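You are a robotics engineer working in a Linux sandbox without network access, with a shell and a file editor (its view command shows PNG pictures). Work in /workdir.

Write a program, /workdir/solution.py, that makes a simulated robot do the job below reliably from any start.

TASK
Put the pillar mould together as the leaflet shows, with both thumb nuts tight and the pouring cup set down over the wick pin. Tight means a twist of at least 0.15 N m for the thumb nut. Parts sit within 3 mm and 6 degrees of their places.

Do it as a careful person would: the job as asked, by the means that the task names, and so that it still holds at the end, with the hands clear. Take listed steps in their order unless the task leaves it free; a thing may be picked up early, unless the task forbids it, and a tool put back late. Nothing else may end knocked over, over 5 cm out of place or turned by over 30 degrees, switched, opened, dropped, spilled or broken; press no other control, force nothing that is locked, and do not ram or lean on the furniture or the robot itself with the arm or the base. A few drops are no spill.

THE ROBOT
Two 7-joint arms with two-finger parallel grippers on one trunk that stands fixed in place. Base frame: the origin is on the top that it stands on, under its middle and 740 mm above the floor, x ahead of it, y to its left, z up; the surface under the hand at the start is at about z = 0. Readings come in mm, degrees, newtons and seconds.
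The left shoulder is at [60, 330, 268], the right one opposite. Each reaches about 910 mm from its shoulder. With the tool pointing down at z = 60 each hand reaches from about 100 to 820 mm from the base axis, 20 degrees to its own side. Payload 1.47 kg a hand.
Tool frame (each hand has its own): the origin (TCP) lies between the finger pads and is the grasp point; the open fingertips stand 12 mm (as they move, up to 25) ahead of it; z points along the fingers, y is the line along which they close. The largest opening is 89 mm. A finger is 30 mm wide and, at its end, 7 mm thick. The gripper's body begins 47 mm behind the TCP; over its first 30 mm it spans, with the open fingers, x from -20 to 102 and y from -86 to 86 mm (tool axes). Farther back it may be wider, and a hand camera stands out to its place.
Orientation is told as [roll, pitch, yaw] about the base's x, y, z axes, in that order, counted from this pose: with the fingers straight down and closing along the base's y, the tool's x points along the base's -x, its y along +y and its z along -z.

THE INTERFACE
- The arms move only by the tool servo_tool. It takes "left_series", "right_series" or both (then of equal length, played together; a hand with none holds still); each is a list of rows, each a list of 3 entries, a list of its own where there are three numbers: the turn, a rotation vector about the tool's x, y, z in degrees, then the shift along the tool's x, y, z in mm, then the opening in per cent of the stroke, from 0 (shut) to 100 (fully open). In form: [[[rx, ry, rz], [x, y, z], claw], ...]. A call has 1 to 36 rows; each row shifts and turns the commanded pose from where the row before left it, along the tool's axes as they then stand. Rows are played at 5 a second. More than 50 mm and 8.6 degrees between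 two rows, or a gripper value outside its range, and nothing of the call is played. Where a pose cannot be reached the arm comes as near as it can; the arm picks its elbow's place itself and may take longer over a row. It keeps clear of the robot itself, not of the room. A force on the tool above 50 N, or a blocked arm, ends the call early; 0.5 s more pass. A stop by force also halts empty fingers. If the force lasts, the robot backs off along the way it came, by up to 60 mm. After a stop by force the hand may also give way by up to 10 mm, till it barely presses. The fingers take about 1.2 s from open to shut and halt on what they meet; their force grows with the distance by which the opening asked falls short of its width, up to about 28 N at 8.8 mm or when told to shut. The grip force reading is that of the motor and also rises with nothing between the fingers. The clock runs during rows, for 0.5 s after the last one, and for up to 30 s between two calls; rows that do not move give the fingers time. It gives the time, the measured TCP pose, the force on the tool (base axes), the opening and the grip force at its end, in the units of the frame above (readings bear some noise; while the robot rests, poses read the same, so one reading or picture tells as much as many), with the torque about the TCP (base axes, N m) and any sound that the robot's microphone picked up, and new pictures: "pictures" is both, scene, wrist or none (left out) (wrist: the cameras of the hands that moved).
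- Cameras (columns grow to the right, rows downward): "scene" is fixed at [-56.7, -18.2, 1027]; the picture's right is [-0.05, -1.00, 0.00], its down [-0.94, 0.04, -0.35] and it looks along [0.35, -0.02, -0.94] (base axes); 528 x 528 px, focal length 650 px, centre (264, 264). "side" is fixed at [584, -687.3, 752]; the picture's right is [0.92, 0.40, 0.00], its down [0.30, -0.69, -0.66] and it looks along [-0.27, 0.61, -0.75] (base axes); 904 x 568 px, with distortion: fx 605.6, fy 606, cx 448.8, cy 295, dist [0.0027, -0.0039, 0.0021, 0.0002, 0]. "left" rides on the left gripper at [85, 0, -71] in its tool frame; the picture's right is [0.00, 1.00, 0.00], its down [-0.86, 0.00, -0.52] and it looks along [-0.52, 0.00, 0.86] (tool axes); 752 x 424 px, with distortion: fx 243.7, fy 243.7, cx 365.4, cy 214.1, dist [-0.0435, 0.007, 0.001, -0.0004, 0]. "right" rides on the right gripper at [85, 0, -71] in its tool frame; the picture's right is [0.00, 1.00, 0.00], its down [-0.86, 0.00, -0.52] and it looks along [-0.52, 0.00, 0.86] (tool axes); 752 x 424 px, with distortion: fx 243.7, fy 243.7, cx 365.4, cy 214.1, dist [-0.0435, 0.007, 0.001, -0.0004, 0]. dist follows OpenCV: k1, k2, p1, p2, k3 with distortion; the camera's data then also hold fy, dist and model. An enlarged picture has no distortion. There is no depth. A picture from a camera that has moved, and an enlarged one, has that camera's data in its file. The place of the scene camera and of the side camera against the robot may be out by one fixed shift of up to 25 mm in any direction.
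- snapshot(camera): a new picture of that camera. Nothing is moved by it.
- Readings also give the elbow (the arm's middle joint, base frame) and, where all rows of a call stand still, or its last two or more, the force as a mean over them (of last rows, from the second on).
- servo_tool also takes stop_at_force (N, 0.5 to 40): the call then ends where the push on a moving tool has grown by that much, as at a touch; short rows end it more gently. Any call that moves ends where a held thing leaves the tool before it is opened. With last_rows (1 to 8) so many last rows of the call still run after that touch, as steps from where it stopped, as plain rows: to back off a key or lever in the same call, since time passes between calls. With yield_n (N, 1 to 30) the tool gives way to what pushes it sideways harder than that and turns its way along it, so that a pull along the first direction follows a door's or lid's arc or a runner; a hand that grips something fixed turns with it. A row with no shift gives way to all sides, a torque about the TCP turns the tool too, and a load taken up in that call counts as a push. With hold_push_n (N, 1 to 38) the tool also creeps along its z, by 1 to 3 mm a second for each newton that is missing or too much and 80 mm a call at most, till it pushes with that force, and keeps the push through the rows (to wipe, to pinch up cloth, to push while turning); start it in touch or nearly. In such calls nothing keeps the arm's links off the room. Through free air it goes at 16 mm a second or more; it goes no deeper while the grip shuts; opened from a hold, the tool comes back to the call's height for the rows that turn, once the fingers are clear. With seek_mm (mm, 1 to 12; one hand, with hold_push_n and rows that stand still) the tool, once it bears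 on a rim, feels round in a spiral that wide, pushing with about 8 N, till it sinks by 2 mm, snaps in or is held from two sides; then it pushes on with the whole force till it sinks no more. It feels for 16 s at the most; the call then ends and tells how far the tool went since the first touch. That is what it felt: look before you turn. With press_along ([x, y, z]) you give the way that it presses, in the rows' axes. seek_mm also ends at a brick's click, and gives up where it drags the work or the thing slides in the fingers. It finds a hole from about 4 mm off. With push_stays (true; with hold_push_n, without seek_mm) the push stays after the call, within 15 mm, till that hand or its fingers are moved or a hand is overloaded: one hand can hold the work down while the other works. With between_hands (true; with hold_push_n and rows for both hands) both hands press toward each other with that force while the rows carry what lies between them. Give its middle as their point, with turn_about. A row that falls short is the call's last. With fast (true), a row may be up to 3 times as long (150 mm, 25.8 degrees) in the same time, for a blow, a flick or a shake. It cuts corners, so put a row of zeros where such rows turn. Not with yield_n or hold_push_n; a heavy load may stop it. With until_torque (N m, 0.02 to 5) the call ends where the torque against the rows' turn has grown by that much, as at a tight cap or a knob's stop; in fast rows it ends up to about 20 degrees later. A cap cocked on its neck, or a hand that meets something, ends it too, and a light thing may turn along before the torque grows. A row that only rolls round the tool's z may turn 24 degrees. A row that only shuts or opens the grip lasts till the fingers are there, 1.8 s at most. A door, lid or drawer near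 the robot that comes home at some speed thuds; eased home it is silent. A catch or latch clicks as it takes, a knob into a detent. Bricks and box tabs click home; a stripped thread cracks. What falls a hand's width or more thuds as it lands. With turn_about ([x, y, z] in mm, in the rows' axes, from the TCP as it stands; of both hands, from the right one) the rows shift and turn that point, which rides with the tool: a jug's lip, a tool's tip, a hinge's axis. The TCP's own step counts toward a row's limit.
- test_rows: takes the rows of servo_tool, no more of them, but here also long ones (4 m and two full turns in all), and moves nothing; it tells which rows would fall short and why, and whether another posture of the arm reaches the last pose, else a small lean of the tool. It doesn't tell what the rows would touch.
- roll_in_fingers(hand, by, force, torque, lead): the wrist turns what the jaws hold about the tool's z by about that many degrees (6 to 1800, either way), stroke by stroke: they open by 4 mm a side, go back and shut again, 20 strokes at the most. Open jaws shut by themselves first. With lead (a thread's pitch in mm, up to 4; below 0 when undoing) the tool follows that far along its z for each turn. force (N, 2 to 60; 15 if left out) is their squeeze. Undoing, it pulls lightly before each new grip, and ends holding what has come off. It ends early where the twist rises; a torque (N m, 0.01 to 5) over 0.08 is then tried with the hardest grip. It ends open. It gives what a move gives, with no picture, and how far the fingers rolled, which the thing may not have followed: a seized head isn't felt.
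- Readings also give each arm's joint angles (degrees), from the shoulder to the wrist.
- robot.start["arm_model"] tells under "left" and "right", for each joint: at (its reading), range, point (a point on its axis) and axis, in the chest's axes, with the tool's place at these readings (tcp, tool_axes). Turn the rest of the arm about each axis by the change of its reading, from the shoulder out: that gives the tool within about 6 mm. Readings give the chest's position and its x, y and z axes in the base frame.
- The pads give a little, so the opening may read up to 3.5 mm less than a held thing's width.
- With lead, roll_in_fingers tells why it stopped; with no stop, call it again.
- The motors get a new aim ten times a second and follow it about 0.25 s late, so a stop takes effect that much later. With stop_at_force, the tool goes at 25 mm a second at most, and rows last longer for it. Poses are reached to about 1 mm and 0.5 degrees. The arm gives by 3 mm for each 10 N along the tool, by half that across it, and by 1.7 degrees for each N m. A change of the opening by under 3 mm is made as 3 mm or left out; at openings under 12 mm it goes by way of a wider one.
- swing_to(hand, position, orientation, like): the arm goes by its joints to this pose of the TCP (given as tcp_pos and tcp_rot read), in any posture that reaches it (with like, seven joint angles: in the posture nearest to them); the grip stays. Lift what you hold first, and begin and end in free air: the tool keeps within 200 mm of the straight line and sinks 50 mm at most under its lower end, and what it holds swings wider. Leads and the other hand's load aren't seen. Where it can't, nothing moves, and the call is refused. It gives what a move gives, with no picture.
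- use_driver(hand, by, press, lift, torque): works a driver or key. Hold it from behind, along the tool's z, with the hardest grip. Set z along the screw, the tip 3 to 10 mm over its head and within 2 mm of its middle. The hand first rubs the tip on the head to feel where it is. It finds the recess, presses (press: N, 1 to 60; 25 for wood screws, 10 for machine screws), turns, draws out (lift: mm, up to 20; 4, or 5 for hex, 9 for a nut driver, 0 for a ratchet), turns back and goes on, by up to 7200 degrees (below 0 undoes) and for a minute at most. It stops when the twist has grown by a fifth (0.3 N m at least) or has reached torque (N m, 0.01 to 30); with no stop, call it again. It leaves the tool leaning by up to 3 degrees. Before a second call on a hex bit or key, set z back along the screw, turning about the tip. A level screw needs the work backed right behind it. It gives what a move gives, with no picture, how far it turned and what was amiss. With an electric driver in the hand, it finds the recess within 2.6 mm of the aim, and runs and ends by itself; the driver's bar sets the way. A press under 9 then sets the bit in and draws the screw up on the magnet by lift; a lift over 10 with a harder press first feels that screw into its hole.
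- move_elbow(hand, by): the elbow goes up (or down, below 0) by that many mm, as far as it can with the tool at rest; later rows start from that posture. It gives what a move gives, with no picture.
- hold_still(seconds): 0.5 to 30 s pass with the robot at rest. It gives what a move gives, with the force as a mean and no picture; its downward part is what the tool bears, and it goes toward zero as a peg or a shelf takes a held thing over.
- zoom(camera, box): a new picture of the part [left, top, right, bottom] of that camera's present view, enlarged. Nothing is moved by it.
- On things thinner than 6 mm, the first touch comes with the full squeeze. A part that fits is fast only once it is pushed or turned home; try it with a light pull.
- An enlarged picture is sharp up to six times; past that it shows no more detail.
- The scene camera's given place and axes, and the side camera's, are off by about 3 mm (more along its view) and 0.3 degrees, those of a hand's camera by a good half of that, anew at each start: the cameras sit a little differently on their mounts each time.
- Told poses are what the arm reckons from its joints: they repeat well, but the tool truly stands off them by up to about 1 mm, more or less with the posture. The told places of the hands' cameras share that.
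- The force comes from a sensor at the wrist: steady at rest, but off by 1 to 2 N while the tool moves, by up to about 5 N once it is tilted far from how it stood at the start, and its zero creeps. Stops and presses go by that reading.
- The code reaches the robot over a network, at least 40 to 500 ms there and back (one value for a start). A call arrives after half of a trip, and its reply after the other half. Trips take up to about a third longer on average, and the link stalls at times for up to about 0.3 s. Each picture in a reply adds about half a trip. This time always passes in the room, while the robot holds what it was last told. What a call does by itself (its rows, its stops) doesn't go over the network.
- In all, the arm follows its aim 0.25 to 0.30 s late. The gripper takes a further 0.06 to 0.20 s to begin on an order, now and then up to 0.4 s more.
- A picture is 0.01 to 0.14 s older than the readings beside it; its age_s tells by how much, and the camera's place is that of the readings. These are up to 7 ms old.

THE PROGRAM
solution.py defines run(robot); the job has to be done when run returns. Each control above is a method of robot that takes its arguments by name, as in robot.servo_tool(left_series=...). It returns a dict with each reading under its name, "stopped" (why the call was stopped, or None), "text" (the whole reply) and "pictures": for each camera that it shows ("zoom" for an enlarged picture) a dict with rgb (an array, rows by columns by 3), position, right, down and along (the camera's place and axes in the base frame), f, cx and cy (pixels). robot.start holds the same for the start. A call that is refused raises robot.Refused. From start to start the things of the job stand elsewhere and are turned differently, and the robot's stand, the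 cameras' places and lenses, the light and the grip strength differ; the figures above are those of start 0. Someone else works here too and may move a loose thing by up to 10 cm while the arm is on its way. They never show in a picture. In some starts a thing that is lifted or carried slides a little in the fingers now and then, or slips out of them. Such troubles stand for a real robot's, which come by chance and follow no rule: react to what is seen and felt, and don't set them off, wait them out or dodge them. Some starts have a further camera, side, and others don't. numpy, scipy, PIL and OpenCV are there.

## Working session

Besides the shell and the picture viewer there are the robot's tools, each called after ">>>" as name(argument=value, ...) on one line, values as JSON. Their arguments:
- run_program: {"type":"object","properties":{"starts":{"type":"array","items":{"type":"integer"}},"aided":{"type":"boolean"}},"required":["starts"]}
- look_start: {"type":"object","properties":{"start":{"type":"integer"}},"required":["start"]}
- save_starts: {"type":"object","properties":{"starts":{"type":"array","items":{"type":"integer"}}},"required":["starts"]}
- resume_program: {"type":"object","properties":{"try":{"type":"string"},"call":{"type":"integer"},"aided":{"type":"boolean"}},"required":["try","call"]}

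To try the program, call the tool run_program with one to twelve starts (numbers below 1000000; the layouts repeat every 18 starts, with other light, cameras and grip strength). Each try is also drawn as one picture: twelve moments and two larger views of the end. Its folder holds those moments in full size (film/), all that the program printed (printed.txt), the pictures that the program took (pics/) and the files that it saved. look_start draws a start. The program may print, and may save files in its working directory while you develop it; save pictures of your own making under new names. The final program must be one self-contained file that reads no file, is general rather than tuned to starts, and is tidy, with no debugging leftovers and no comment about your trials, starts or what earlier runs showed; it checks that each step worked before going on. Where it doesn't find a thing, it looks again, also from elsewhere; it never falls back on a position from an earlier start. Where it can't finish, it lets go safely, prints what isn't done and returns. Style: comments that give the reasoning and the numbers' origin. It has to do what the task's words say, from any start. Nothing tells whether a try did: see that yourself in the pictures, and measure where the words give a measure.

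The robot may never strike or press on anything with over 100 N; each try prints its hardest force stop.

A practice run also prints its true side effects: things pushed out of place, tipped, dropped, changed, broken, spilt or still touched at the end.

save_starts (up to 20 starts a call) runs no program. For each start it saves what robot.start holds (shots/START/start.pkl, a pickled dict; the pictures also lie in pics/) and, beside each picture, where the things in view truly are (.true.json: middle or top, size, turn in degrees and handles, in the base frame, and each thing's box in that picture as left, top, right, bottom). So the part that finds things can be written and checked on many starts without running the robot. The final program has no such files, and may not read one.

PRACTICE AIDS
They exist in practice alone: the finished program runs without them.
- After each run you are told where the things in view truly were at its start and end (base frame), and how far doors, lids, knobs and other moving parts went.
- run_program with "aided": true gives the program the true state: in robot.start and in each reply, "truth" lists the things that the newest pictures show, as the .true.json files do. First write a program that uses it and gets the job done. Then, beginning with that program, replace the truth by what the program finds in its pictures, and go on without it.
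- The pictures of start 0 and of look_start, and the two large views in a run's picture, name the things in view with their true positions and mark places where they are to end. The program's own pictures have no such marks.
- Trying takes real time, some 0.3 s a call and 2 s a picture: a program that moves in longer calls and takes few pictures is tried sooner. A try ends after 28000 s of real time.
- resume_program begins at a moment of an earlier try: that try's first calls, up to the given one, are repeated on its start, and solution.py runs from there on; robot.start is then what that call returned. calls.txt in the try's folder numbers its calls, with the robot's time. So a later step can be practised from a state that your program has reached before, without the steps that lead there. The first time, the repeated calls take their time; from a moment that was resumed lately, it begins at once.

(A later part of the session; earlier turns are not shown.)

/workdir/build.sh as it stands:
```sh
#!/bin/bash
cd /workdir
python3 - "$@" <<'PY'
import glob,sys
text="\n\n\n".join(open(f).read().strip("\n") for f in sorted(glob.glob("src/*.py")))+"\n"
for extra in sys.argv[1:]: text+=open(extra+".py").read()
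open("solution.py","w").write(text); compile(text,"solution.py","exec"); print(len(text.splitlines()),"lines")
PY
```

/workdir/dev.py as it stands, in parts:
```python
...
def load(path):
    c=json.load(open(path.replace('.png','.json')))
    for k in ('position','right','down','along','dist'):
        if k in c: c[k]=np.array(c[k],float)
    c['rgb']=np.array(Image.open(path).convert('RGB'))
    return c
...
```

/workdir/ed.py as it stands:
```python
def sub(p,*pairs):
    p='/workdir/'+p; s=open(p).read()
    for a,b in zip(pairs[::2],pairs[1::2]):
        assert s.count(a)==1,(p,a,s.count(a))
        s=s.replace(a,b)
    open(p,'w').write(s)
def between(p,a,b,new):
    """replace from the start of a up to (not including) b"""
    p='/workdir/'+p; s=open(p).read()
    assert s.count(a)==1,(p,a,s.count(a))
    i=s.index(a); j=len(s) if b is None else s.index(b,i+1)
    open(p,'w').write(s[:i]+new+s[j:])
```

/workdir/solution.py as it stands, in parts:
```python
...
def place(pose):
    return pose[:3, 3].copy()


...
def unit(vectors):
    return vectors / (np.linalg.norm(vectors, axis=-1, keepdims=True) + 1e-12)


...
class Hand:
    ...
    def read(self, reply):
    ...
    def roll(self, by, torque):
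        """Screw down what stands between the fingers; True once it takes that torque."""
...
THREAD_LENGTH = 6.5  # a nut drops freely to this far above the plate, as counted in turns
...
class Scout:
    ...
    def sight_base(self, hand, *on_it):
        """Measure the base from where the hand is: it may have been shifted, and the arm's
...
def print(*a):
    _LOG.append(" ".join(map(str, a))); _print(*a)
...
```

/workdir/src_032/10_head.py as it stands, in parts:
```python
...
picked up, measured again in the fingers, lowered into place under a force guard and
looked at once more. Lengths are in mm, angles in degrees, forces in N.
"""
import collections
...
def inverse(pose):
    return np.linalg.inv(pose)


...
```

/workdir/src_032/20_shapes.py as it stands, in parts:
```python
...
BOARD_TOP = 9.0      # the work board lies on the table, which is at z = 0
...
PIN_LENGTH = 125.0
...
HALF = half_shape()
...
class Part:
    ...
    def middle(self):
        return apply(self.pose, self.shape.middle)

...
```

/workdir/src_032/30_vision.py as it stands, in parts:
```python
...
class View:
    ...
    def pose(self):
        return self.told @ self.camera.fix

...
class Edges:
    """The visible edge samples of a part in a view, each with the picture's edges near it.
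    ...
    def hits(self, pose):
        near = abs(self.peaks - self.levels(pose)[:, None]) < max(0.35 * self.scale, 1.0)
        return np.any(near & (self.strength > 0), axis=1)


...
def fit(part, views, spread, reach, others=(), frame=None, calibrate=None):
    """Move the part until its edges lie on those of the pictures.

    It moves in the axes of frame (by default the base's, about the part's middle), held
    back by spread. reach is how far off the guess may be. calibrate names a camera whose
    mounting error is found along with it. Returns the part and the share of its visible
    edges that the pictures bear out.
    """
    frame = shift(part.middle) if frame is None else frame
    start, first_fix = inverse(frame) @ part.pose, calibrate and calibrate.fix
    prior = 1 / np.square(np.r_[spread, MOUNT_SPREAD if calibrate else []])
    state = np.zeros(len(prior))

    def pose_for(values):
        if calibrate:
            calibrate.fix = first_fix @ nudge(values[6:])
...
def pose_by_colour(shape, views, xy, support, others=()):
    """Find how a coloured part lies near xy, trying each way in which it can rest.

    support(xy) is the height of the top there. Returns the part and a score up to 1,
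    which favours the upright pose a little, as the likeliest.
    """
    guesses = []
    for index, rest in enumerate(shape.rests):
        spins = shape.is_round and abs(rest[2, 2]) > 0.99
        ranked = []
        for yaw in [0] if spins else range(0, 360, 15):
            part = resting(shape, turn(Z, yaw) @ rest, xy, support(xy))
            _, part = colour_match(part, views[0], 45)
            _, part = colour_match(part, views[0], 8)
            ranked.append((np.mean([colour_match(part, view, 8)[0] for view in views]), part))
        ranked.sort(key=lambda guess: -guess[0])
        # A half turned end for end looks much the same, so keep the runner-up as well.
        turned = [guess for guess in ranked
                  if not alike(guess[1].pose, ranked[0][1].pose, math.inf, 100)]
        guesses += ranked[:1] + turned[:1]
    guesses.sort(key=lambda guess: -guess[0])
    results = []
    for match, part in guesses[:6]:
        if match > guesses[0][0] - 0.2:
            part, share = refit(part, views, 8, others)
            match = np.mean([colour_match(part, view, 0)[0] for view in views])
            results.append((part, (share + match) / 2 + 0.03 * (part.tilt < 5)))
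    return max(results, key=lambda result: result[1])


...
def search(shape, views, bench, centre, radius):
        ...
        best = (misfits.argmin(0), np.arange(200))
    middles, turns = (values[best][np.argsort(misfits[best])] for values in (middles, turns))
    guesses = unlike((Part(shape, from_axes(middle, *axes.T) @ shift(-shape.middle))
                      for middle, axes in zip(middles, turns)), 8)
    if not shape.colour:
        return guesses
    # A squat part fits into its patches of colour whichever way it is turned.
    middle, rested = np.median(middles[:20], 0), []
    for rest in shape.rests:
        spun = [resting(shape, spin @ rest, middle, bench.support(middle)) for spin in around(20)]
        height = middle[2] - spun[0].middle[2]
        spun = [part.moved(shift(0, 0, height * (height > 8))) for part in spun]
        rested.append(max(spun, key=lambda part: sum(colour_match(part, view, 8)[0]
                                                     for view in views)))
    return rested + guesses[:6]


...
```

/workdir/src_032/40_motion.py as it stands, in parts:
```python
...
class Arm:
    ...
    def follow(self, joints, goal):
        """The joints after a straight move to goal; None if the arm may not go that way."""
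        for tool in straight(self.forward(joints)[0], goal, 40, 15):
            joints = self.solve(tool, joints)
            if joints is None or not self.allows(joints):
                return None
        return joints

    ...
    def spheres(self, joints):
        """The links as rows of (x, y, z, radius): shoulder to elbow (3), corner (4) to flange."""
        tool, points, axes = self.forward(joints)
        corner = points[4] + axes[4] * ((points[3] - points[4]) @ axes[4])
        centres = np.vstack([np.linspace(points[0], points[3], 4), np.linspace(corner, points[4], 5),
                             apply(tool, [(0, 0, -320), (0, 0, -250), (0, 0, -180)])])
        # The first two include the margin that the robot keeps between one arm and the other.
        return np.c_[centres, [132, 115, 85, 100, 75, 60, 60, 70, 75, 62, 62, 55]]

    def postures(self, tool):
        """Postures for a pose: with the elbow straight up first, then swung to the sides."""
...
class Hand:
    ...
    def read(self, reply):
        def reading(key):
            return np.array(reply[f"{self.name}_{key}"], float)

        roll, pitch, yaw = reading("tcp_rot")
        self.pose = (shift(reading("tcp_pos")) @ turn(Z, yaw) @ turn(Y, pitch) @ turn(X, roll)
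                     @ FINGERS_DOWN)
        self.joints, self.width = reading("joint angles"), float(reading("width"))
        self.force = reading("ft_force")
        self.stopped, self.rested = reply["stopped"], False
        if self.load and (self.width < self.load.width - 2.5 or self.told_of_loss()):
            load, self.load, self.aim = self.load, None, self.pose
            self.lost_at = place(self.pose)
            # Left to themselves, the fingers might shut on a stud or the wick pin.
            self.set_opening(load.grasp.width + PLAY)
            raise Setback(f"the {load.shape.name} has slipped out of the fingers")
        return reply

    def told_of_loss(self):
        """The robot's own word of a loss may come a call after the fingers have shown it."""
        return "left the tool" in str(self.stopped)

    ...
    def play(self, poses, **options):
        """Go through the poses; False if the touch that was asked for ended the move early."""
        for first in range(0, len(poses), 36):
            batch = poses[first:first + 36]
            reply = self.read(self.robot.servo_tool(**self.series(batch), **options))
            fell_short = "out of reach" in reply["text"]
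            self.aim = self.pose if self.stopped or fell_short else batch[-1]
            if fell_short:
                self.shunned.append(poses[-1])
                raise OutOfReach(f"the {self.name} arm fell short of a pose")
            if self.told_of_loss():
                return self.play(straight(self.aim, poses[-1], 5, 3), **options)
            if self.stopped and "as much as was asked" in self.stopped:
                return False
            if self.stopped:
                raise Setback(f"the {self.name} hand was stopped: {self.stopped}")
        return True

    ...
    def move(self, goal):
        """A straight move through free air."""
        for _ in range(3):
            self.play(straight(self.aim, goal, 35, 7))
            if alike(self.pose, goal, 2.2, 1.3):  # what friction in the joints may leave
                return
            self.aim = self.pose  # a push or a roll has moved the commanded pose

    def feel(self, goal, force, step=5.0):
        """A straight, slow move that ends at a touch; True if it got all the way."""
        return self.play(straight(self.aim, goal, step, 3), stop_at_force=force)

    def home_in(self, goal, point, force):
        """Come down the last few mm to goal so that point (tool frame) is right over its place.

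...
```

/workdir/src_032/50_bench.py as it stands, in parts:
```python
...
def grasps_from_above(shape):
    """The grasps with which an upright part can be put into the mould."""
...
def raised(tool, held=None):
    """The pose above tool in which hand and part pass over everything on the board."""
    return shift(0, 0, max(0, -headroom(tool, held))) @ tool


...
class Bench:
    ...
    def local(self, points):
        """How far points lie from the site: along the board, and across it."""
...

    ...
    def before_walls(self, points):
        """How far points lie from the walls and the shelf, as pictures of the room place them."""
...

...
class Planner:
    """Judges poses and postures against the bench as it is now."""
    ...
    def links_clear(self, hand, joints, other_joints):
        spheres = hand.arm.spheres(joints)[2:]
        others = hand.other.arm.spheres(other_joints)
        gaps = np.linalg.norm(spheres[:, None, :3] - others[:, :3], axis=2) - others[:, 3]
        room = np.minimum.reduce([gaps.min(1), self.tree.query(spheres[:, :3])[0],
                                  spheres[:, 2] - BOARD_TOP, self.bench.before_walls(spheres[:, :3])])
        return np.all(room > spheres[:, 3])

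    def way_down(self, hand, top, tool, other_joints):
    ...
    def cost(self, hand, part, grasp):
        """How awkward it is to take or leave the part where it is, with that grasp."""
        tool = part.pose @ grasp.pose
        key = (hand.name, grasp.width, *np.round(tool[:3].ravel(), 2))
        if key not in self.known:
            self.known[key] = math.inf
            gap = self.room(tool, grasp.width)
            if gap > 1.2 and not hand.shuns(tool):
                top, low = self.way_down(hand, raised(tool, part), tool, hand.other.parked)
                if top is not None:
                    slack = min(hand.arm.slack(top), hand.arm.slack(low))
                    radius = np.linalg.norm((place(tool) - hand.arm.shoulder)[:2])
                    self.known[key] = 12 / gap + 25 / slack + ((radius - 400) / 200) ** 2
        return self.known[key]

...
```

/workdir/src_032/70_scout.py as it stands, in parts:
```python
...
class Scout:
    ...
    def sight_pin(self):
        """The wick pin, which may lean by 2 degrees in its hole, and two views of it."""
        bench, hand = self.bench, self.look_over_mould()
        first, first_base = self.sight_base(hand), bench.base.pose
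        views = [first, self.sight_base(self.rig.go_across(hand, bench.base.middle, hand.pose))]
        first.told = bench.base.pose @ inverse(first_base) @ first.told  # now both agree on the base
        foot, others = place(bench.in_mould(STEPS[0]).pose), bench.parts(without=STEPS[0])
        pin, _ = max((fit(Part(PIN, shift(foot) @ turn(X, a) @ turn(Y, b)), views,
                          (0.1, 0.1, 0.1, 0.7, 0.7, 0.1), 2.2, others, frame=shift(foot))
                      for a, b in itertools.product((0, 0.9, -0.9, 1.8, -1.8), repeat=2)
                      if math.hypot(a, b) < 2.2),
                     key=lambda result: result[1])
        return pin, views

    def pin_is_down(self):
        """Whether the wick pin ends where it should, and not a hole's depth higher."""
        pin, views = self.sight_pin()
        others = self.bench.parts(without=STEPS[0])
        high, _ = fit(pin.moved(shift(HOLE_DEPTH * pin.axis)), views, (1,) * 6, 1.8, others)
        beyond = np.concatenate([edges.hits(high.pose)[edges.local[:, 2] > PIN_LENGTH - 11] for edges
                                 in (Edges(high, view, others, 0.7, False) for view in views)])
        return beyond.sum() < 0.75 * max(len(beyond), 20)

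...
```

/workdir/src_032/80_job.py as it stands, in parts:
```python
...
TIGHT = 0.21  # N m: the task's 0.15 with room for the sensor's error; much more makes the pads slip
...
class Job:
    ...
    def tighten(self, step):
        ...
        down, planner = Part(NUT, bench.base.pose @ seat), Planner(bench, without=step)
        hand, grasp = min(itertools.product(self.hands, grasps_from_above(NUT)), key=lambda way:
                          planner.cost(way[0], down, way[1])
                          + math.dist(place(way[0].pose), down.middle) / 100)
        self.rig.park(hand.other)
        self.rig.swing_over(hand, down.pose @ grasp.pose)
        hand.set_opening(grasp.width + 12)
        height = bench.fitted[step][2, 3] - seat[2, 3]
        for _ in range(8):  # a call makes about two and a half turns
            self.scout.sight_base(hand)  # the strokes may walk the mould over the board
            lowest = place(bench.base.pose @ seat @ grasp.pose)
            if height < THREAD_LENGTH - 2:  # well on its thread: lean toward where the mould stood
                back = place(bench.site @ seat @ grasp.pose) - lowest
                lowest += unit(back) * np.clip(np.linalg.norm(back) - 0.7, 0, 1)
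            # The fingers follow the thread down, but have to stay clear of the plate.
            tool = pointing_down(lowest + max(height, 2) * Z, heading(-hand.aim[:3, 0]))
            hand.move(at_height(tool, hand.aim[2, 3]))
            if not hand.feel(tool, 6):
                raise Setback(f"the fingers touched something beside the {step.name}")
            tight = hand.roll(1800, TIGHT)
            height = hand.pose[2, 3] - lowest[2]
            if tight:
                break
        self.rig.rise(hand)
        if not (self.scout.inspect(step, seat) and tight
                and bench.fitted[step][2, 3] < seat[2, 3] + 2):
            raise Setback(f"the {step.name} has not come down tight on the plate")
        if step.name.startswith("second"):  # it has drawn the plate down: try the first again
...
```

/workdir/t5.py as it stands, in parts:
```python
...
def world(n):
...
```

```bash
cd /workdir && for d in runs/034_start*; do awk -v d=$d '/review<confirm/{last=$0} /SEARCH/{if(last!=""){print substr(d,10), substr(last,1,130); last=""}} /NOTED examine<doubt/{print "      ->" substr($0,23,150)}' $d/log.txt; done; grep -h "REFUSED" runs/034_start1{17,23}/log.txt | cut -c1-150; ./L 34_115 "Setback|NOTED.*(nut|cup)|STAGING" 190 | tail -14
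```

```text
start115    fit58 review<confirm thumb nut (409.05,-407.18,10.96) yaw 97.03 tilt 18.13 share 0.81 moved (-1.4,-5.6,-9.2) (-10.3,-21.4,7.7)
      -> thumb nut (410.42,-403.66,15.73) yaw 39.98 tilt 0.10 truth []
start116    fit116 review<confirm pouring cup (287.80,285.41,24.58) yaw -0.02 tilt 0.23 share 0.50 moved (0.0,-0.0,0.0) (-0.1,0.0,0.0)
      -> pouring cup (279.98,212.09,24.46) yaw 60.00 tilt 0.04 truth []
start117    fit62 review<confirm thumb nut (464.94,-257.84,18.30) yaw 0.01 tilt 1.99 share 0.64 moved (-0.0,0.4,0.8) (1.1,1.7,-0.0)
      -> thumb nut (440.43,-325.66,15.86) yaw 20.02 tilt 0.03 truth []
start119    fit120 review<confirm pouring cup (435.75,338.01,24.52) yaw 0.02 tilt 0.24 share 0.63 moved (-0.0,-0.1,-0.2) (-0.1,0.0,-0.0)
      -> pouring cup (360.94,347.87,24.35) yaw 19.98 tilt 0.26 truth []
start121    fit42 review<confirm clamp collar (297.53,-339.07,19.44) yaw 89.94 tilt 1.33 share 0.67 moved (-0.5,0.1,-1.5) (0.2,1.1,-0.0)
      -> clamp collar (297.97,-339.23,20.67) yaw 89.95 tilt 0.07 truth []
start121    fit84 review<confirm top plate (402.06,-340.38,22.33) yaw 89.70 tilt 2.40 share 0.67 moved (-0.6,-0.7,0.9) (0.9,-2.0,-0.1)
      -> top plate (402.50,-339.42,20.87) yaw 89.87 tilt 0.13 truth []
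start122    fit75 review<confirm thumb nut (408.99,13.63,10.15) yaw -167.67 tilt 13.10 share 0.72 moved (-4.4,-1.1,-8.9) (30.0,24.2,-8.5)
      -> thumb nut (412.18,14.11,15.56) yaw -167.16 tilt 0.08 truth []
start122    fit116 review<confirm thumb nut (412.62,14.12,16.00) yaw -167.14 tilt 0.59 share 0.49 moved (0.4,-0.0,0.3) (0.5,0.2,-0.0)
      -> thumb nut (419.63,86.25,15.83) yaw 59.98 tilt 0.24 truth []
start123    fit96 review<confirm thumb nut (468.69,-246.38,19.57) yaw 1.95 tilt 160.00 share 0.73 moved (0.2,-0.8,-4.1) (-2.6,-21.3,1.6)
      -> thumb nut (467.93,-246.19,15.58) yaw 160.00 tilt 0.02 truth []
   REFUSED swing_to swing<swing_along (265,340,195) (0,-15,119) (70,42,0,66,13,63,125) it found no way there; nothing moved
   REFUSED swing_to swing<swing_along (413,-84,200) (0,60,180) (69,9,0,149,84,-55,-26) it found no way there; nothing moved
   REFUSED swing_to swing<swing_along (413,-84,340) (0,60,180) (69,-8,-1,132,106,-57,-66) it found no way there; nothing moved
   REFUSED swing_to swing<swing_along (413,-84,340) (0,60,180) (69,-8,-1,132,106,-57,-66) it found no way there; nothing moved
   NOTED glimpse<find_coloured pouring cup (368.40,149.20,24.35) yaw 0.00 tilt 0.12 truth []
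   NOTED glimpse<find_coloured thumb nut (506.67,-36.35,23.25) yaw -60.43 tilt 37.58 truth []
   NOTED glimpse<find_coloured thumb nut (410.49,-401.62,20.19) yaw 92.61 tilt 30.41 truth []
   STAGING thumb nut (410.49,-401.62,20.19) yaw 92.61 tilt 30.41 -> right w25.4 c0.1 thumb nut (263.20,94.46,17.64) yaw -135.00 tilt 0.00 cpu 2
   NOTED examine<doubt thumb nut (410.42,-403.66,15.73) yaw 39.98 tilt 0.10 truth []
Setback while trying to fit the first thumb nut: the fingers did not close on the thumb nut.
   NOTED recognise<survey pouring cup (368.48,149.35,24.56) yaw 0.01 tilt 0.13 truth []
   NOTED glimpse<find_coloured thumb nut (396.52,-350.22,17.22) yaw 0.01 tilt 0.15 truth []
   NOTED glimpse<find_coloured thumb nut (505.95,-34.94,17.34) yaw 0.00 tilt 0.07 truth []
   STAGING thumb nut (396.52,-350.22,17.22) yaw 0.01 tilt 0.15 -> right w25.4 c3.0 thumb nut (263.20,94.46,16.00) yaw -45.00 tilt 0.00 cpu 5
Setback while trying to fit the pouring cup: the pouring cup has slipped out of the fingers.
   NOTED glimpse<find_coloured pouring cup (364.29,149.52,28.16) yaw -93.35 tilt 55.90 truth []
   STAGING pouring cup (364.29,149.52,28.16) yaw -93.35 tilt 55.90 -> right w46 c0.4 pouring cup (484.35,-415.04,24.50) yaw -90.00 tilt 0.00 cpu 1
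```

```bash
cd /workdir && cat > e.py <<'EOF'
from ed import *
between('src/80_job.py','''        for _ in range(8):  # a call makes''','''            # The fingers follow the thread down''','''        # The hand drifts a little with each stroke and takes the loose mould along. So it makes
        # two turns at a time, and is then set again, up to 1 mm toward the mould's own place.
        for _ in range(10):
            self.scout.sight_base(hand)
            lowest = place(bench.base.pose @ seat @ grasp.pose)
            if height < THREAD_LENGTH - 1.5:  # the nut is well on its thread
                back = place(bench.site @ seat @ grasp.pose) - lowest
                lowest += unit(back) * np.clip(np.linalg.norm(back) - 0.5, 0, 1)
''')
sub('src/80_job.py','hand.roll(1800, TIGHT)','hand.roll(720, TIGHT)')
EOF
python3 e.py && ./build.sh && awk 'length>100{print FILENAME":"FNR": "length}' src/*.py; python3 -m pyflakes solution.py 2>&1 | head; cat > unused.py <<'EOF'
import ast,re,collections
s=open('solution.py').read(); t=ast.parse(s)
names=collections.Counter(re.findall(r'[A-Za-z_]\w*',s))
for n in ast.walk(t):
    if isinstance(n,(ast.FunctionDef,ast.ClassDef)) and names[n.name]<2: print('unused',n.name)
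    if isinstance(n,ast.Name) and isinstance(n.ctx,ast.Store) and names[n.id]<2: print('unused var',n.id)
    if isinstance(n,ast.Attribute) and isinstance(n.ctx,ast.Store) and names[n.attr]<2: print('unused attr',n.attr)
    if isinstance(n,ast.FunctionDef):
        used={x.id for x in ast.walk(n) if isinstance(x,ast.Name) and isinstance(x.ctx,ast.Load)}
        for a in n.args.args:
            if a.arg not in used and a.arg!='self': print('unused arg',n.name,a.arg)
        for x in ast.walk(n):
            if isinstance(x,ast.Name) and isinstance(x.ctx,ast.Store) and x.id not in used and x.id!='_': print('unused local',n.name,x.id)
EOF
python3 unused.py; ./build.sh dbg
```

```text
2561 lines
src/40_motion.py:71: 101
src/50_bench.py:299: 102
src/70_scout.py:120: 101
src/70_scout.py:134: 101
python3.13: No module named pyflakes
unused local pose_by_colour index
2669 lines
```

>>> run_program(starts=[138,156,131,125])

```text
start 138: the program ran to its end; ended at 870 s after 423 calls; force stops 0; side effects: none; picture: runs/035_start138/film.png
truly, at the start (base frame, mm): wick pin middle [413.0, 230.0, 75.0], turned -90.0 degrees; mould half middle [270.0, 27.0, 49.0], turned 123.0 degrees; mould half middle [253.0, 205.0, 49.0], turned 62.0 degrees; clamp collar middle [298.0, -140.0, 21.0], turned -90.0 degrees; top plate middle [403.0, -140.0, 21.0], turned -90.0 degrees; pouring cup middle [478.0, 404.0, 25.0], turned 75.0 degrees; thumb nut middle [461.0, 31.0, 16.0], turned -3.0 degrees; thumb nut middle [331.0, -247.0, 16.0], turned 114.0 degrees; mould base middle [363.0, 80.0, 70.0], turned -90.0 degrees; grey work board middle [373.0, 80.0, 17.0], turned -90.0 degrees; pillar mould leaflet middle [640.0, 80.0, 133.0], turned -90.0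 degrees
truly, at the end (base frame, mm): wick pin middle [363.0, 80.0, 75.0], turned -119.0 degrees; mould half middle [374.0, 80.0, 67.0], turned -90.0 degrees; mould half middle [351.0, 80.0, 67.0], turned 90.0 degrees; clamp collar middle [363.0, 81.0, 71.0], turned -90.0 degrees; top plate middle [363.0, 80.0, 111.0], turned -90.0 degrees; pouring cup middle [363.0, 80.0, 124.0], turned -75.0 degrees; thumb nut middle [363.0, 24.0, 122.0], turned 38.0 degrees; thumb nut middle [363.0, 136.0, 122.0], turned -40.0 degrees
The mould is put together, both nuts are tight and the cup is on.
cpu 36 pictures 107 calls 423

start 156: the program ran to its end; ended at 1113 s after 485 calls; force stops 0; side effects: none; picture: runs/035_start156/film.png
truly, at the start (base frame, mm): wick pin middle [413.0, 230.0, 75.0], turned -90.0 degrees; mould half middle [270.0, 27.0, 49.0], turned 123.0 degrees; mould half middle [253.0, 205.0, 49.0], turned 62.0 degrees; clamp collar middle [298.0, -140.0, 21.0], turned -90.0 degrees; top plate middle [403.0, -140.0, 21.0], turned -90.0 degrees; pouring cup middle [478.0, 404.0, 25.0], turned 75.0 degrees; thumb nut middle [461.0, 31.0, 16.0], turned -3.0 degrees; thumb nut middle [331.0, -247.0, 16.0], turned 114.0 degrees; mould base middle [363.0, 80.0, 70.0], turned -90.0 degrees; grey work board middle [373.0, 80.0, 17.0], turned -90.0 degrees; pillar mould leaflet middle [640.0, 80.0, 133.0], turned -90.0 degrees
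truly, at the end (base frame, mm): wick pin middle [362.0, 81.0, 75.0], turned -120.0 degrees; mould half middle [374.0, 81.0, 67.0], turned -89.0 degrees; mould half middle [351.0, 81.0, 67.0], turned 91.0 degrees; clamp collar middle [362.0, 80.0, 71.0], turned -89.0 degrees; top plate middle [362.0, 81.0, 111.0], turned 90.0 degrees; pouring cup middle [363.0, 81.0, 124.0], turned -44.0 degrees; thumb nut middle [361.0, 137.0, 122.0], turned -59.0 degrees; thumb nut middle [363.0, 25.0, 122.0], turned -148.0 degrees
Setback while trying to fit the top plate: the top plate has slipped out of the fingers.
The mould is put together, both nuts are tight and the cup is on.
cpu 52 pictures 129 calls 485

start 131: the program ran to its end; ended at 945 s after 443 calls; force stops 0; side effects: none; picture: runs/035_start131/film.png
truly, at the start (base frame, mm): wick pin middle [413.0, 230.0, 75.0], turned -90.0 degrees; mould half middle [250.0, 39.0, 49.0], turned 99.0 degrees; mould half middle [240.0, 387.0, 49.0], turned -125.0 degrees; clamp collar middle [298.0, -140.0, 21.0], turned -90.0 degrees; top plate middle [403.0, -140.0, 21.0], turned -90.0 degrees; pouring cup middle [514.0, 359.0, 25.0], turned 116.0 degrees; thumb nut middle [442.0, 161.0, 16.0], turned -57.0 degrees; thumb nut middle [433.0, -249.0, 16.0], turned -17.0 degrees; mould base middle [363.0, 80.0, 70.0], turned -90.0 degrees; grey work board middle [373.0, 80.0, 17.0], turned -90.0 degrees; pillar mould leaflet middle [650.0, 77.0, 133.0], turned -90.0 degrees
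truly, at the end (base frame, mm): wick pin middle [361.0, 81.0, 75.0], turned -89.0 degrees; mould half middle [350.0, 81.0, 67.0], turned 91.0 degrees; mould half middle [373.0, 82.0, 67.0], turned -89.0 degrees; clamp collar middle [361.0, 81.0, 71.0], turned -89.0 degrees; top plate middle [361.0, 81.0, 111.0], turned 91.0 degrees; pouring cup middle [362.0, 81.0, 124.0], turned 88.0 degrees; thumb nut middle [360.0, 137.0, 122.0], turned -133.0 degrees; thumb nut middle [363.0, 25.0, 122.0], turned 22.0 degrees
The mould is put together, both nuts are tight and the cup is on.
cpu 37 pictures 109 calls 443

start 125: the program ran to its end; ended at 1125 s after 508 calls; force stops 0; side effects: none; picture: runs/035_start125/film.png
truly, at the start (base frame, mm): wick pin middle [363.0, 80.0, 75.0], turned -90.0 degrees; mould half middle [266.0, 268.0, 49.0], turned 75.0 degrees; mould half middle [172.0, -18.0, 49.0], turned 160.0 degrees; clamp collar middle [248.0, -290.0, 21.0], turned -90.0 degrees; top plate middle [353.0, -290.0, 21.0], turned -90.0 degrees; pouring cup middle [274.0, 169.0, 25.0], turned 178.0 degrees; thumb nut middle [435.0, -76.0, 16.0], turned 118.0 degrees; thumb nut middle [357.0, -392.0, 16.0], turned -23.0 degrees; pillar mould leaflet middle [594.0, -70.0, 133.0], turned -89.0 degrees; mould base middle [313.0, -70.0, 70.0], turned -90.0 degrees; grey work board middle [323.0, -70.0, 17.0], turned -90.0 degrees
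truly, at the end (base frame, mm): wick pin middle [313.0, -70.0, 75.0], turned -79.0 degrees; mould half middle [301.0, -70.0, 67.0], turned 90.0 degrees; mould half middle [324.0, -70.0, 67.0], turned -90.0 degrees; clamp collar middle [313.0, -70.0, 71.0], turned -90.0 degrees; top plate middle [313.0, -70.0, 111.0], turned -90.0 degrees; pouring cup middle [313.0, -70.0, 124.0], turned 108.0 degrees; thumb nut middle [313.0, -126.0, 122.0], turned 98.0 degrees; thumb nut middle [313.0, -14.0, 122.0], turned 20.0 degrees
Setback while trying to fit the second mould half: the left arm has no posture for a pose.
Setback while trying to fit the second mould half: the left arm has no posture for a pose.
Setback while trying to fit the second mould half: the mould half has slipped out of the fingers.
The mould is put together, both nuts are tight and the cup is on.
cpu 43 pictures 131 calls 508
```

```bash
cd /workdir && python3 t22.py 35 | head -9 | cut -c1-170; ./L 35_131 "tighten" 175 | grep -v "inspect\|swing" | sed -n 19,44p; grep -n -B7 "no posture" runs/035_start125/log.txt | cut -c1-170
```

```text
24 walk per call: median 0.28 p90 0.69 max 1.26
035_start131 L 720.0 tool-nut before (  0.8, -0.4) tool drift ( -3.1,  1.1) walk ( -1.2,  0.5) rot [  0.    0.  -30.3] [  0.9  -0.1 -30.6]
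035_start156 L 720.0 tool-nut before (  0.3, -0.1) tool drift ( -1.7, -0.4) walk ( -0.7,  0.1) rot [-1.0e-01  0.0e+00  1.5e+02] [  0.6   0.1 -30.3]
035_start138 L 720.0 tool-nut before ( -0.8,  0.2) tool drift (  0.3,  0.4) walk ( -0.4, -0.6) rot [ 0.  0. 97.] [ 0.  -0.6 96.6]
035_start131 L 720.0 tool-nut before ( -0.2, -0.1) tool drift ( -0.9,  0.0) walk ( -0.7, -0.1) rot [  0.   -0.1 -30. ] [  0.7   0.2 -30.3]
035_start156 L 720.0 tool-nut before ( -0.7, -0.4) tool drift ( -0.5,  0.7) walk ( -0.5,  0.3) rot [  0.2  -0.1 -30.3] [  0.6   0.4 -30.7]
035_start125 R 720.0 tool-nut before (  0.1,  0.1) tool drift (  0.3, -0.3) walk (  0.2, -0.4) rot [ 0.  0. 90.] [ 0.5 -0.1 89.8]
035_start138 L 720.0 tool-nut before ( -0.0,  0.2) tool drift ( -0.3, -0.5) walk ( -0.3, -0.3) rot [   0.     0.2 -119.9] [ 0.1 -0.3 60.1]
035_start125 R 720.0 tool-nut before ( -0.2, -0.1) tool drift (  0.3,  0.1) walk (  0.2, -0.3) rot [2.0e-01 1.0e-01 1.2e+02] [  0.8   0.  120.1]
   fit81 sight_base<tighten mould base (362.52,80.68,69.50) yaw -89.56 tilt 0.02 share 0.94 moved (-0.1,-0.0,-0.0) (0.0,0.0,0.0)
#357 t670 move<tighten L (361.7,136.7,192.5) (0.0,0.0,150.3) F(0.0,0.3,0.0) Tz0.02 w36.0
#358 t672 feel<tighten L (361.3,136.7,148.9) (0.0,0.0,150.3) F(-0.1,0.5,0.3) Tz0.02 w36.0 stop=6
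#359 t715 roll<tighten L (361.7,136.7,147.0) (0.5,0.0,-30.0) F(0.1,0.4,0.1) Tz0.01 w38.8 by=720 torq=0.21 lead=1.0 ['fingers rolled: 720.0', 'strokes: 5']
   fit82 sight_base<tighten mould base (362.40,80.90,69.50) yaw -89.51 tilt 0.02 share 0.86 moved (-0.1,0.2,0.0) (0.0,0.0,0.0)
#362 t718 move<tighten L (361.7,136.7,147.0) (0.0,-0.1,-30.1) F(-0.3,0.7,0.1) Tz0.02 w38.8
#363 t719 feel<tighten L (361.7,136.8,147.0) (0.0,-0.1,-30.0) F(-0.2,0.6,0.2) Tz0.01 w38.8 stop=6
#364 t770 roll<tighten L (360.8,136.8,144.9) (0.7,0.2,-30.3) F(-0.1,0.4,0.1) Tz0.01 w38.8 by=720 torq=0.21 lead=1.0 ['fingers rolled: 720.0', 'strokes: 5']
   fit83 sight_base<tighten mould base (361.94,80.84,69.50) yaw -89.30 tilt 0.02 share 0.85 moved (-0.5,-0.1,0.0) (-0.0,0.0,0.2)
#367 t773 move<tighten L (362.1,136.3,145.0) (0.0,0.0,-30.3) F(-0.2,0.5,0.2) Tz0.01 w38.8
#368 t774 feel<tighten L (362.1,136.4,144.9) (0.0,0.0,-30.3) F(-0.1,0.5,0.1) Tz0.02 w38.8 stop=6
#369 t825 roll<tighten L (359.0,137.5,142.4) (0.9,-0.1,-30.6) F(-0.2,0.4,0.0) Tz0.02 w38.8 by=720 torq=0.21 lead=1.0 ['fingers rolled: 720.0', 'strokes: 5']
   fit84 sight_base<tighten mould base (361.25,81.35,69.50) yaw -88.82 tilt 0.02 share 0.82 moved (-0.7,0.5,-0.0) (-0.0,0.0,0.5)
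#372 t827 move<tighten L (361.7,136.9,142.7) (-0.2,0.1,-30.6) F(-0.4,0.3,0.2) Tz0.01 w38.8
#373 t828 feel<tighten L (361.5,137.0,144.5) (-0.2,0.1,-30.6) F(-0.2,0.1,0.3) Tz-0.01 w38.8 stop=6
#374 t850 roll<tighten L (361.0,136.1,144.7) (0.1,0.3,123.9) F(-0.2,0.2,0.2) Tz0.01 w39.7 by=720 torq=0.21 lead=1.0 STOP the twist at the wrist rose to the torque asked for ['
#381 t858 set_opening<tighten L (362.2,26.1,192.2) (0.1,0.0,121.2) F(-0.2,0.2,0.3) Tz0.03 w36.3
   fit87 sight_base<tighten mould base (361.60,81.62,69.50) yaw -88.75 tilt 0.03 share 0.97 moved (0.4,0.2,0.0) (-0.0,-0.0,-0.0)
#384 t860 move<tighten L (363.0,24.6,192.4) (0.1,0.0,121.3) F(-0.3,0.1,-0.1) Tz0.03 w36.3
#385 t863 feel<tighten L (363.0,24.7,144.5) (0.1,0.0,121.3) F(-0.3,0.2,0.4) Tz0.02 w36.3 stop=6
#386 t875 roll<tighten L (363.0,24.6,144.2) (0.1,0.0,120.3) F(-0.1,0.4,0.5) Tz0.02 w38.8 by=720 torq=0.21 lead=1.0 STOP the twist at the wrist rose to the torque asked for ['f
100-#116 t198 set_opening<release L (330.8,-69.3,107.2) (-0.6,0.0,-179.6) F(0.1,-0.2,0.1) Tz0.0 w60.1
101-#117 t201 feel<release L (330.6,-68.9,133.9) (-0.5,0.0,-179.6) F(0.3,-0.1,-0.1) Tz0.01 w60.1 stop=8
102-#118 t202 move<rise L (330.6,-68.7,191.5) (-0.5,0.0,-179.6) F(0.2,-0.2,-0.2) Tz0.0 w60.1
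103-   fit31 sight_base<inspect mould base (313.74,-68.86,69.50) yaw -89.82 tilt 0.03 share 0.98 moved (-0.0,0.2,0.0) (0.0,-0.0,0.0)
104-   fit32 inspect<fit_part mould half (325.45,-68.76,67.26) yaw -89.60 tilt 0.08 share 0.99 moved (0.5,0.1,0.3) (0.0,0.1,0.2)
105-#122 t208 swing<swing_along L (266.2,268.3,195.2) (-0.2,0.0,100.2) F(0.2,-0.2,0.4) Tz0.01 w60.1 q[17, -55, 0, 164, 0, 71, -63]
106-   fit33 review<confirm mould half (265.85,268.26,49.77) yaw 75.55 tilt 0.11 share 0.99 moved (-0.3,-0.4,0.3) (0.1,0.0,0.0)
107:Setback while trying to fit the second mould half: the left arm has no posture for a pose.
108-#125 t215 swing<swing_along L (266.1,267.8,195.4) (0.1,0.2,-80.1) F(0.1,-0.3,0.4) Tz0.01 w60.1 q[17, -55, 0, 164, 0, 71, 117]
109-   fit34 review<confirm mould half (265.67,268.85,49.76) yaw 75.51 tilt 0.02 share 1.00 moved (-0.2,0.6,-0.0) (0.0,-0.0,-0.0)
110:Setback while trying to fit the second mould half: the left arm has no posture for a pose.
```

```bash
cd /workdir && python3 -c "
from PIL import Image
im=Image.open('start0/pics/000_side.png'); print(im.size); im.crop((150,60,760,480)).save('v/a.png')"
```

```text
(904, 568)
```

View /workdir/v/a.png

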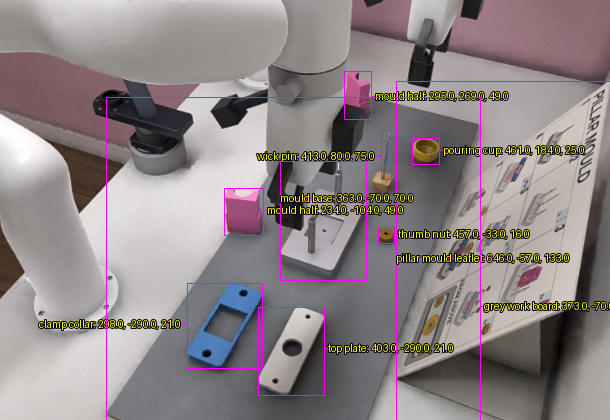

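```bash
cd /workdir && cat > e.py <<'EOF'
from ed import *
between('src/80_job.py','''        # The hand drifts a little''','''            # The fingers follow the thread down''','''        # The hand drifts a little with each stroke and takes the loose mould along. So it makes
        # two turns at a time and is then set again, a little toward the mould's own place:
        # the more so, the better the nut is on its thread.
        for _ in range(10):
            self.scout.sight_base(hand)
            lowest = place(bench.base.pose @ seat @ grasp.pose)
            back = place(bench.site @ seat @ grasp.pose) - lowest
            lowest += unit(back) * max(0, min(np.linalg.norm(back) - 0.4, 2.5 - height / 2))
''')
sub('src/30_vision.py','''    for index, rest in enumerate(shape.rests):
''','''    for rest in shape.rests:
''')
EOF
python3 e.py && ./build.sh && cat > t23.py <<'EOF'
exec(open('/workdir/t5.py').read().split("if __name__")[0])
job=world(17); b=job.bench; h=job.hands[1]
part=[p for p in b.loose if p.shape is HALF and p.middle[1]>200][0]
for g in grasps_from_above(HALF):
    tool=part.pose@g.pose; P=Planner(b,part); print(place(tool).round(),P.cost(h,part,g))
    for top in (raised(tool,part),raised(tool)):
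        for j in h.arm.postures(top):
            low=h.arm.follow(j,tool); print('  ',place(top).round(),j.round(),None if low is None else (low.round(),Planner(b).links_clear(h,j,h.other.parked),Planner(b).links_clear(h,low,h.other.parked)))
EOF
python3 t23.py
```

```text
2561 lines
[260. 270.  89.] 4.374960920787473
   [260. 270. 248.] [ -5. -59.  15. 155.  13.  83. 167.] None
   [260. 270. 248.] [-42. -76.  35. 153.  34.  98. 138.] (array([-34., -75.,  62., 173.,  61.,  79., 138.]), np.True_, np.True_)
   [260. 270. 192.] [-27. -69.  35. 163.  33.  84. 148.] None
[260. 270.  89.] 4.3799826465697205
   [260. 270. 248.] [ 17. -57.   0. 156.  -0.  81.   2.] None
   [260. 270. 248.] [ -5. -59.  15. 156.  13.  83. -14.] None
   [260. 270. 248.] [-43. -76.  35. 153.  34.  98. -42.] (array([-34., -75.,  62., 173.,  61.,  79., -42.]), np.True_, np.True_)
   [260. 270. 192.] [ 17. -57.   0. 165.  -0.  72.   2.] None
   [260. 270. 192.] [ -0. -59.  15. 165.  13.  74. -11.] None
   [260. 270. 192.] [-27. -69.  35. 163.  33.  84. -32.] None
```

```bash
cd /workdir && cat > e.py <<'EOF'
from ed import *
sub('src/10_head.py','''looked at once more. Lengths are in mm, angles in degrees, forces in N.
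"""''','''looked at once more. Whatever goes amiss raises a Setback, after which the bench is looked
over anew and the step is tried again. Lengths are in mm, angles in degrees, forces in N.

From the bottom up: poses, the kit's shapes, vision, arms and hands, grasps and planning,
long moves, finding things, and the job itself.
"""''')
sub('src/40_motion.py','''        centres = np.vstack([np.linspace(points[0], points[3], 4), np.linspace(corner, points[4], 5),
''','''        centres = np.vstack([np.linspace(points[0], points[3], 4),
                             np.linspace(corner, points[4], 5),
''','''        # The first two include the margin that the robot keeps between one arm and the other.
''','''        # Radii from pictures of the arm. The first two include the margin that the robot
        # keeps between one arm and the other.
''','''        """A straight move through free air."""
''','''        """A straight move through free air, in rows well within the 50 mm and 8.6 degrees."""
''','''        """A straight, slow move that ends at a touch; True if it got all the way."""
''','''        """A straight, slow move that ends at a touch; True if it got all the way.

        The force reading wavers by 1 to 2 N in motion, so 2 to 4 N is the lightest sure touch.
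        """
''','''        if self.load and (self.width < self.load.width - 2.5 or self.told_of_loss()):
''','''        # Empty fingers shut further; even on the thin pin they have 4 mm to go.
        if self.load and (self.width < self.load.width - 2.5 or self.told_of_loss()):
''','''        for first in range(0, len(poses), 36):
''','''        for first in range(0, len(poses), 36):  # the most rows in a call
''')
sub('src/50_bench.py','''        room = np.minimum.reduce([gaps.min(1), self.tree.query(spheres[:, :3])[0],
                                  spheres[:, 2] - BOARD_TOP, self.bench.before_walls(spheres[:, :3])])
        return np.all(room > spheres[:, 3])
''','''        centres, radii = spheres[:, :3], spheres[:, 3]
        room = np.minimum.reduce([gaps.min(1), self.tree.query(centres)[0],
                                  centres[:, 2] - BOARD_TOP, self.bench.before_walls(centres)])
        return np.all(room > radii)
''','''        """How awkward it is to take or leave the part where it is, with that grasp."""
''','''        """How awkward it is to take or leave the part where it is, with that grasp.

        A gap of 12 mm round the fingers, a joint 25 degrees from its end, and 200 mm off the
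        arm's easiest reach each count 1. A gap within the arm's 1 mm of error rules it out.
        """
''')
sub('src/30_vision.py','''    edges that the pictures bear out.
    """''','''    edges that the pictures bear out. The right pose gives a share of 0.7 to 1 (less for the
    thin pin, or in shadow), a wrong one seldom over 0.6; the callers' limits lie about there.
    """''')
sub('src/70_scout.py','''        first.told = bench.base.pose @ inverse(first_base) @ first.told  # now both agree on the base
''','''        first.told = bench.base.pose @ inverse(first_base) @ first.told  # both agree on the base
''','''        beyond = np.concatenate([edges.hits(high.pose)[edges.local[:, 2] > PIN_LENGTH - 11] for edges
                                 in (Edges(high, view, others, 0.7, False) for view in views)])
''','''        found = [Edges(high, view, others, 0.7, False) for view in views]
        beyond = np.concatenate([edges.hits(high.pose)[edges.local[:, 2] > PIN_LENGTH - 11]
                                 for edges in found])
''')
EOF
python3 e.py && ./build.sh && awk 'length>100{print FILENAME":"FNR": "length}' src/*.py; ./D '{"wick pin":0.3,"mould half":0.3,"clamp collar":0.3,"top plate":0.3,"thumb nut":0.3,"pouring cup":0.3}' 0.5; grep -n "rng.random() < DROPS" -A1 drop.py
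```

```text
2578 lines
2723 lines
24:    if rng.random() < DROPS.get(name, 0):
25-        DROPS[name] = max(0, DROPS[name] - 1) if DROPS[name] >= 1 else 0
```

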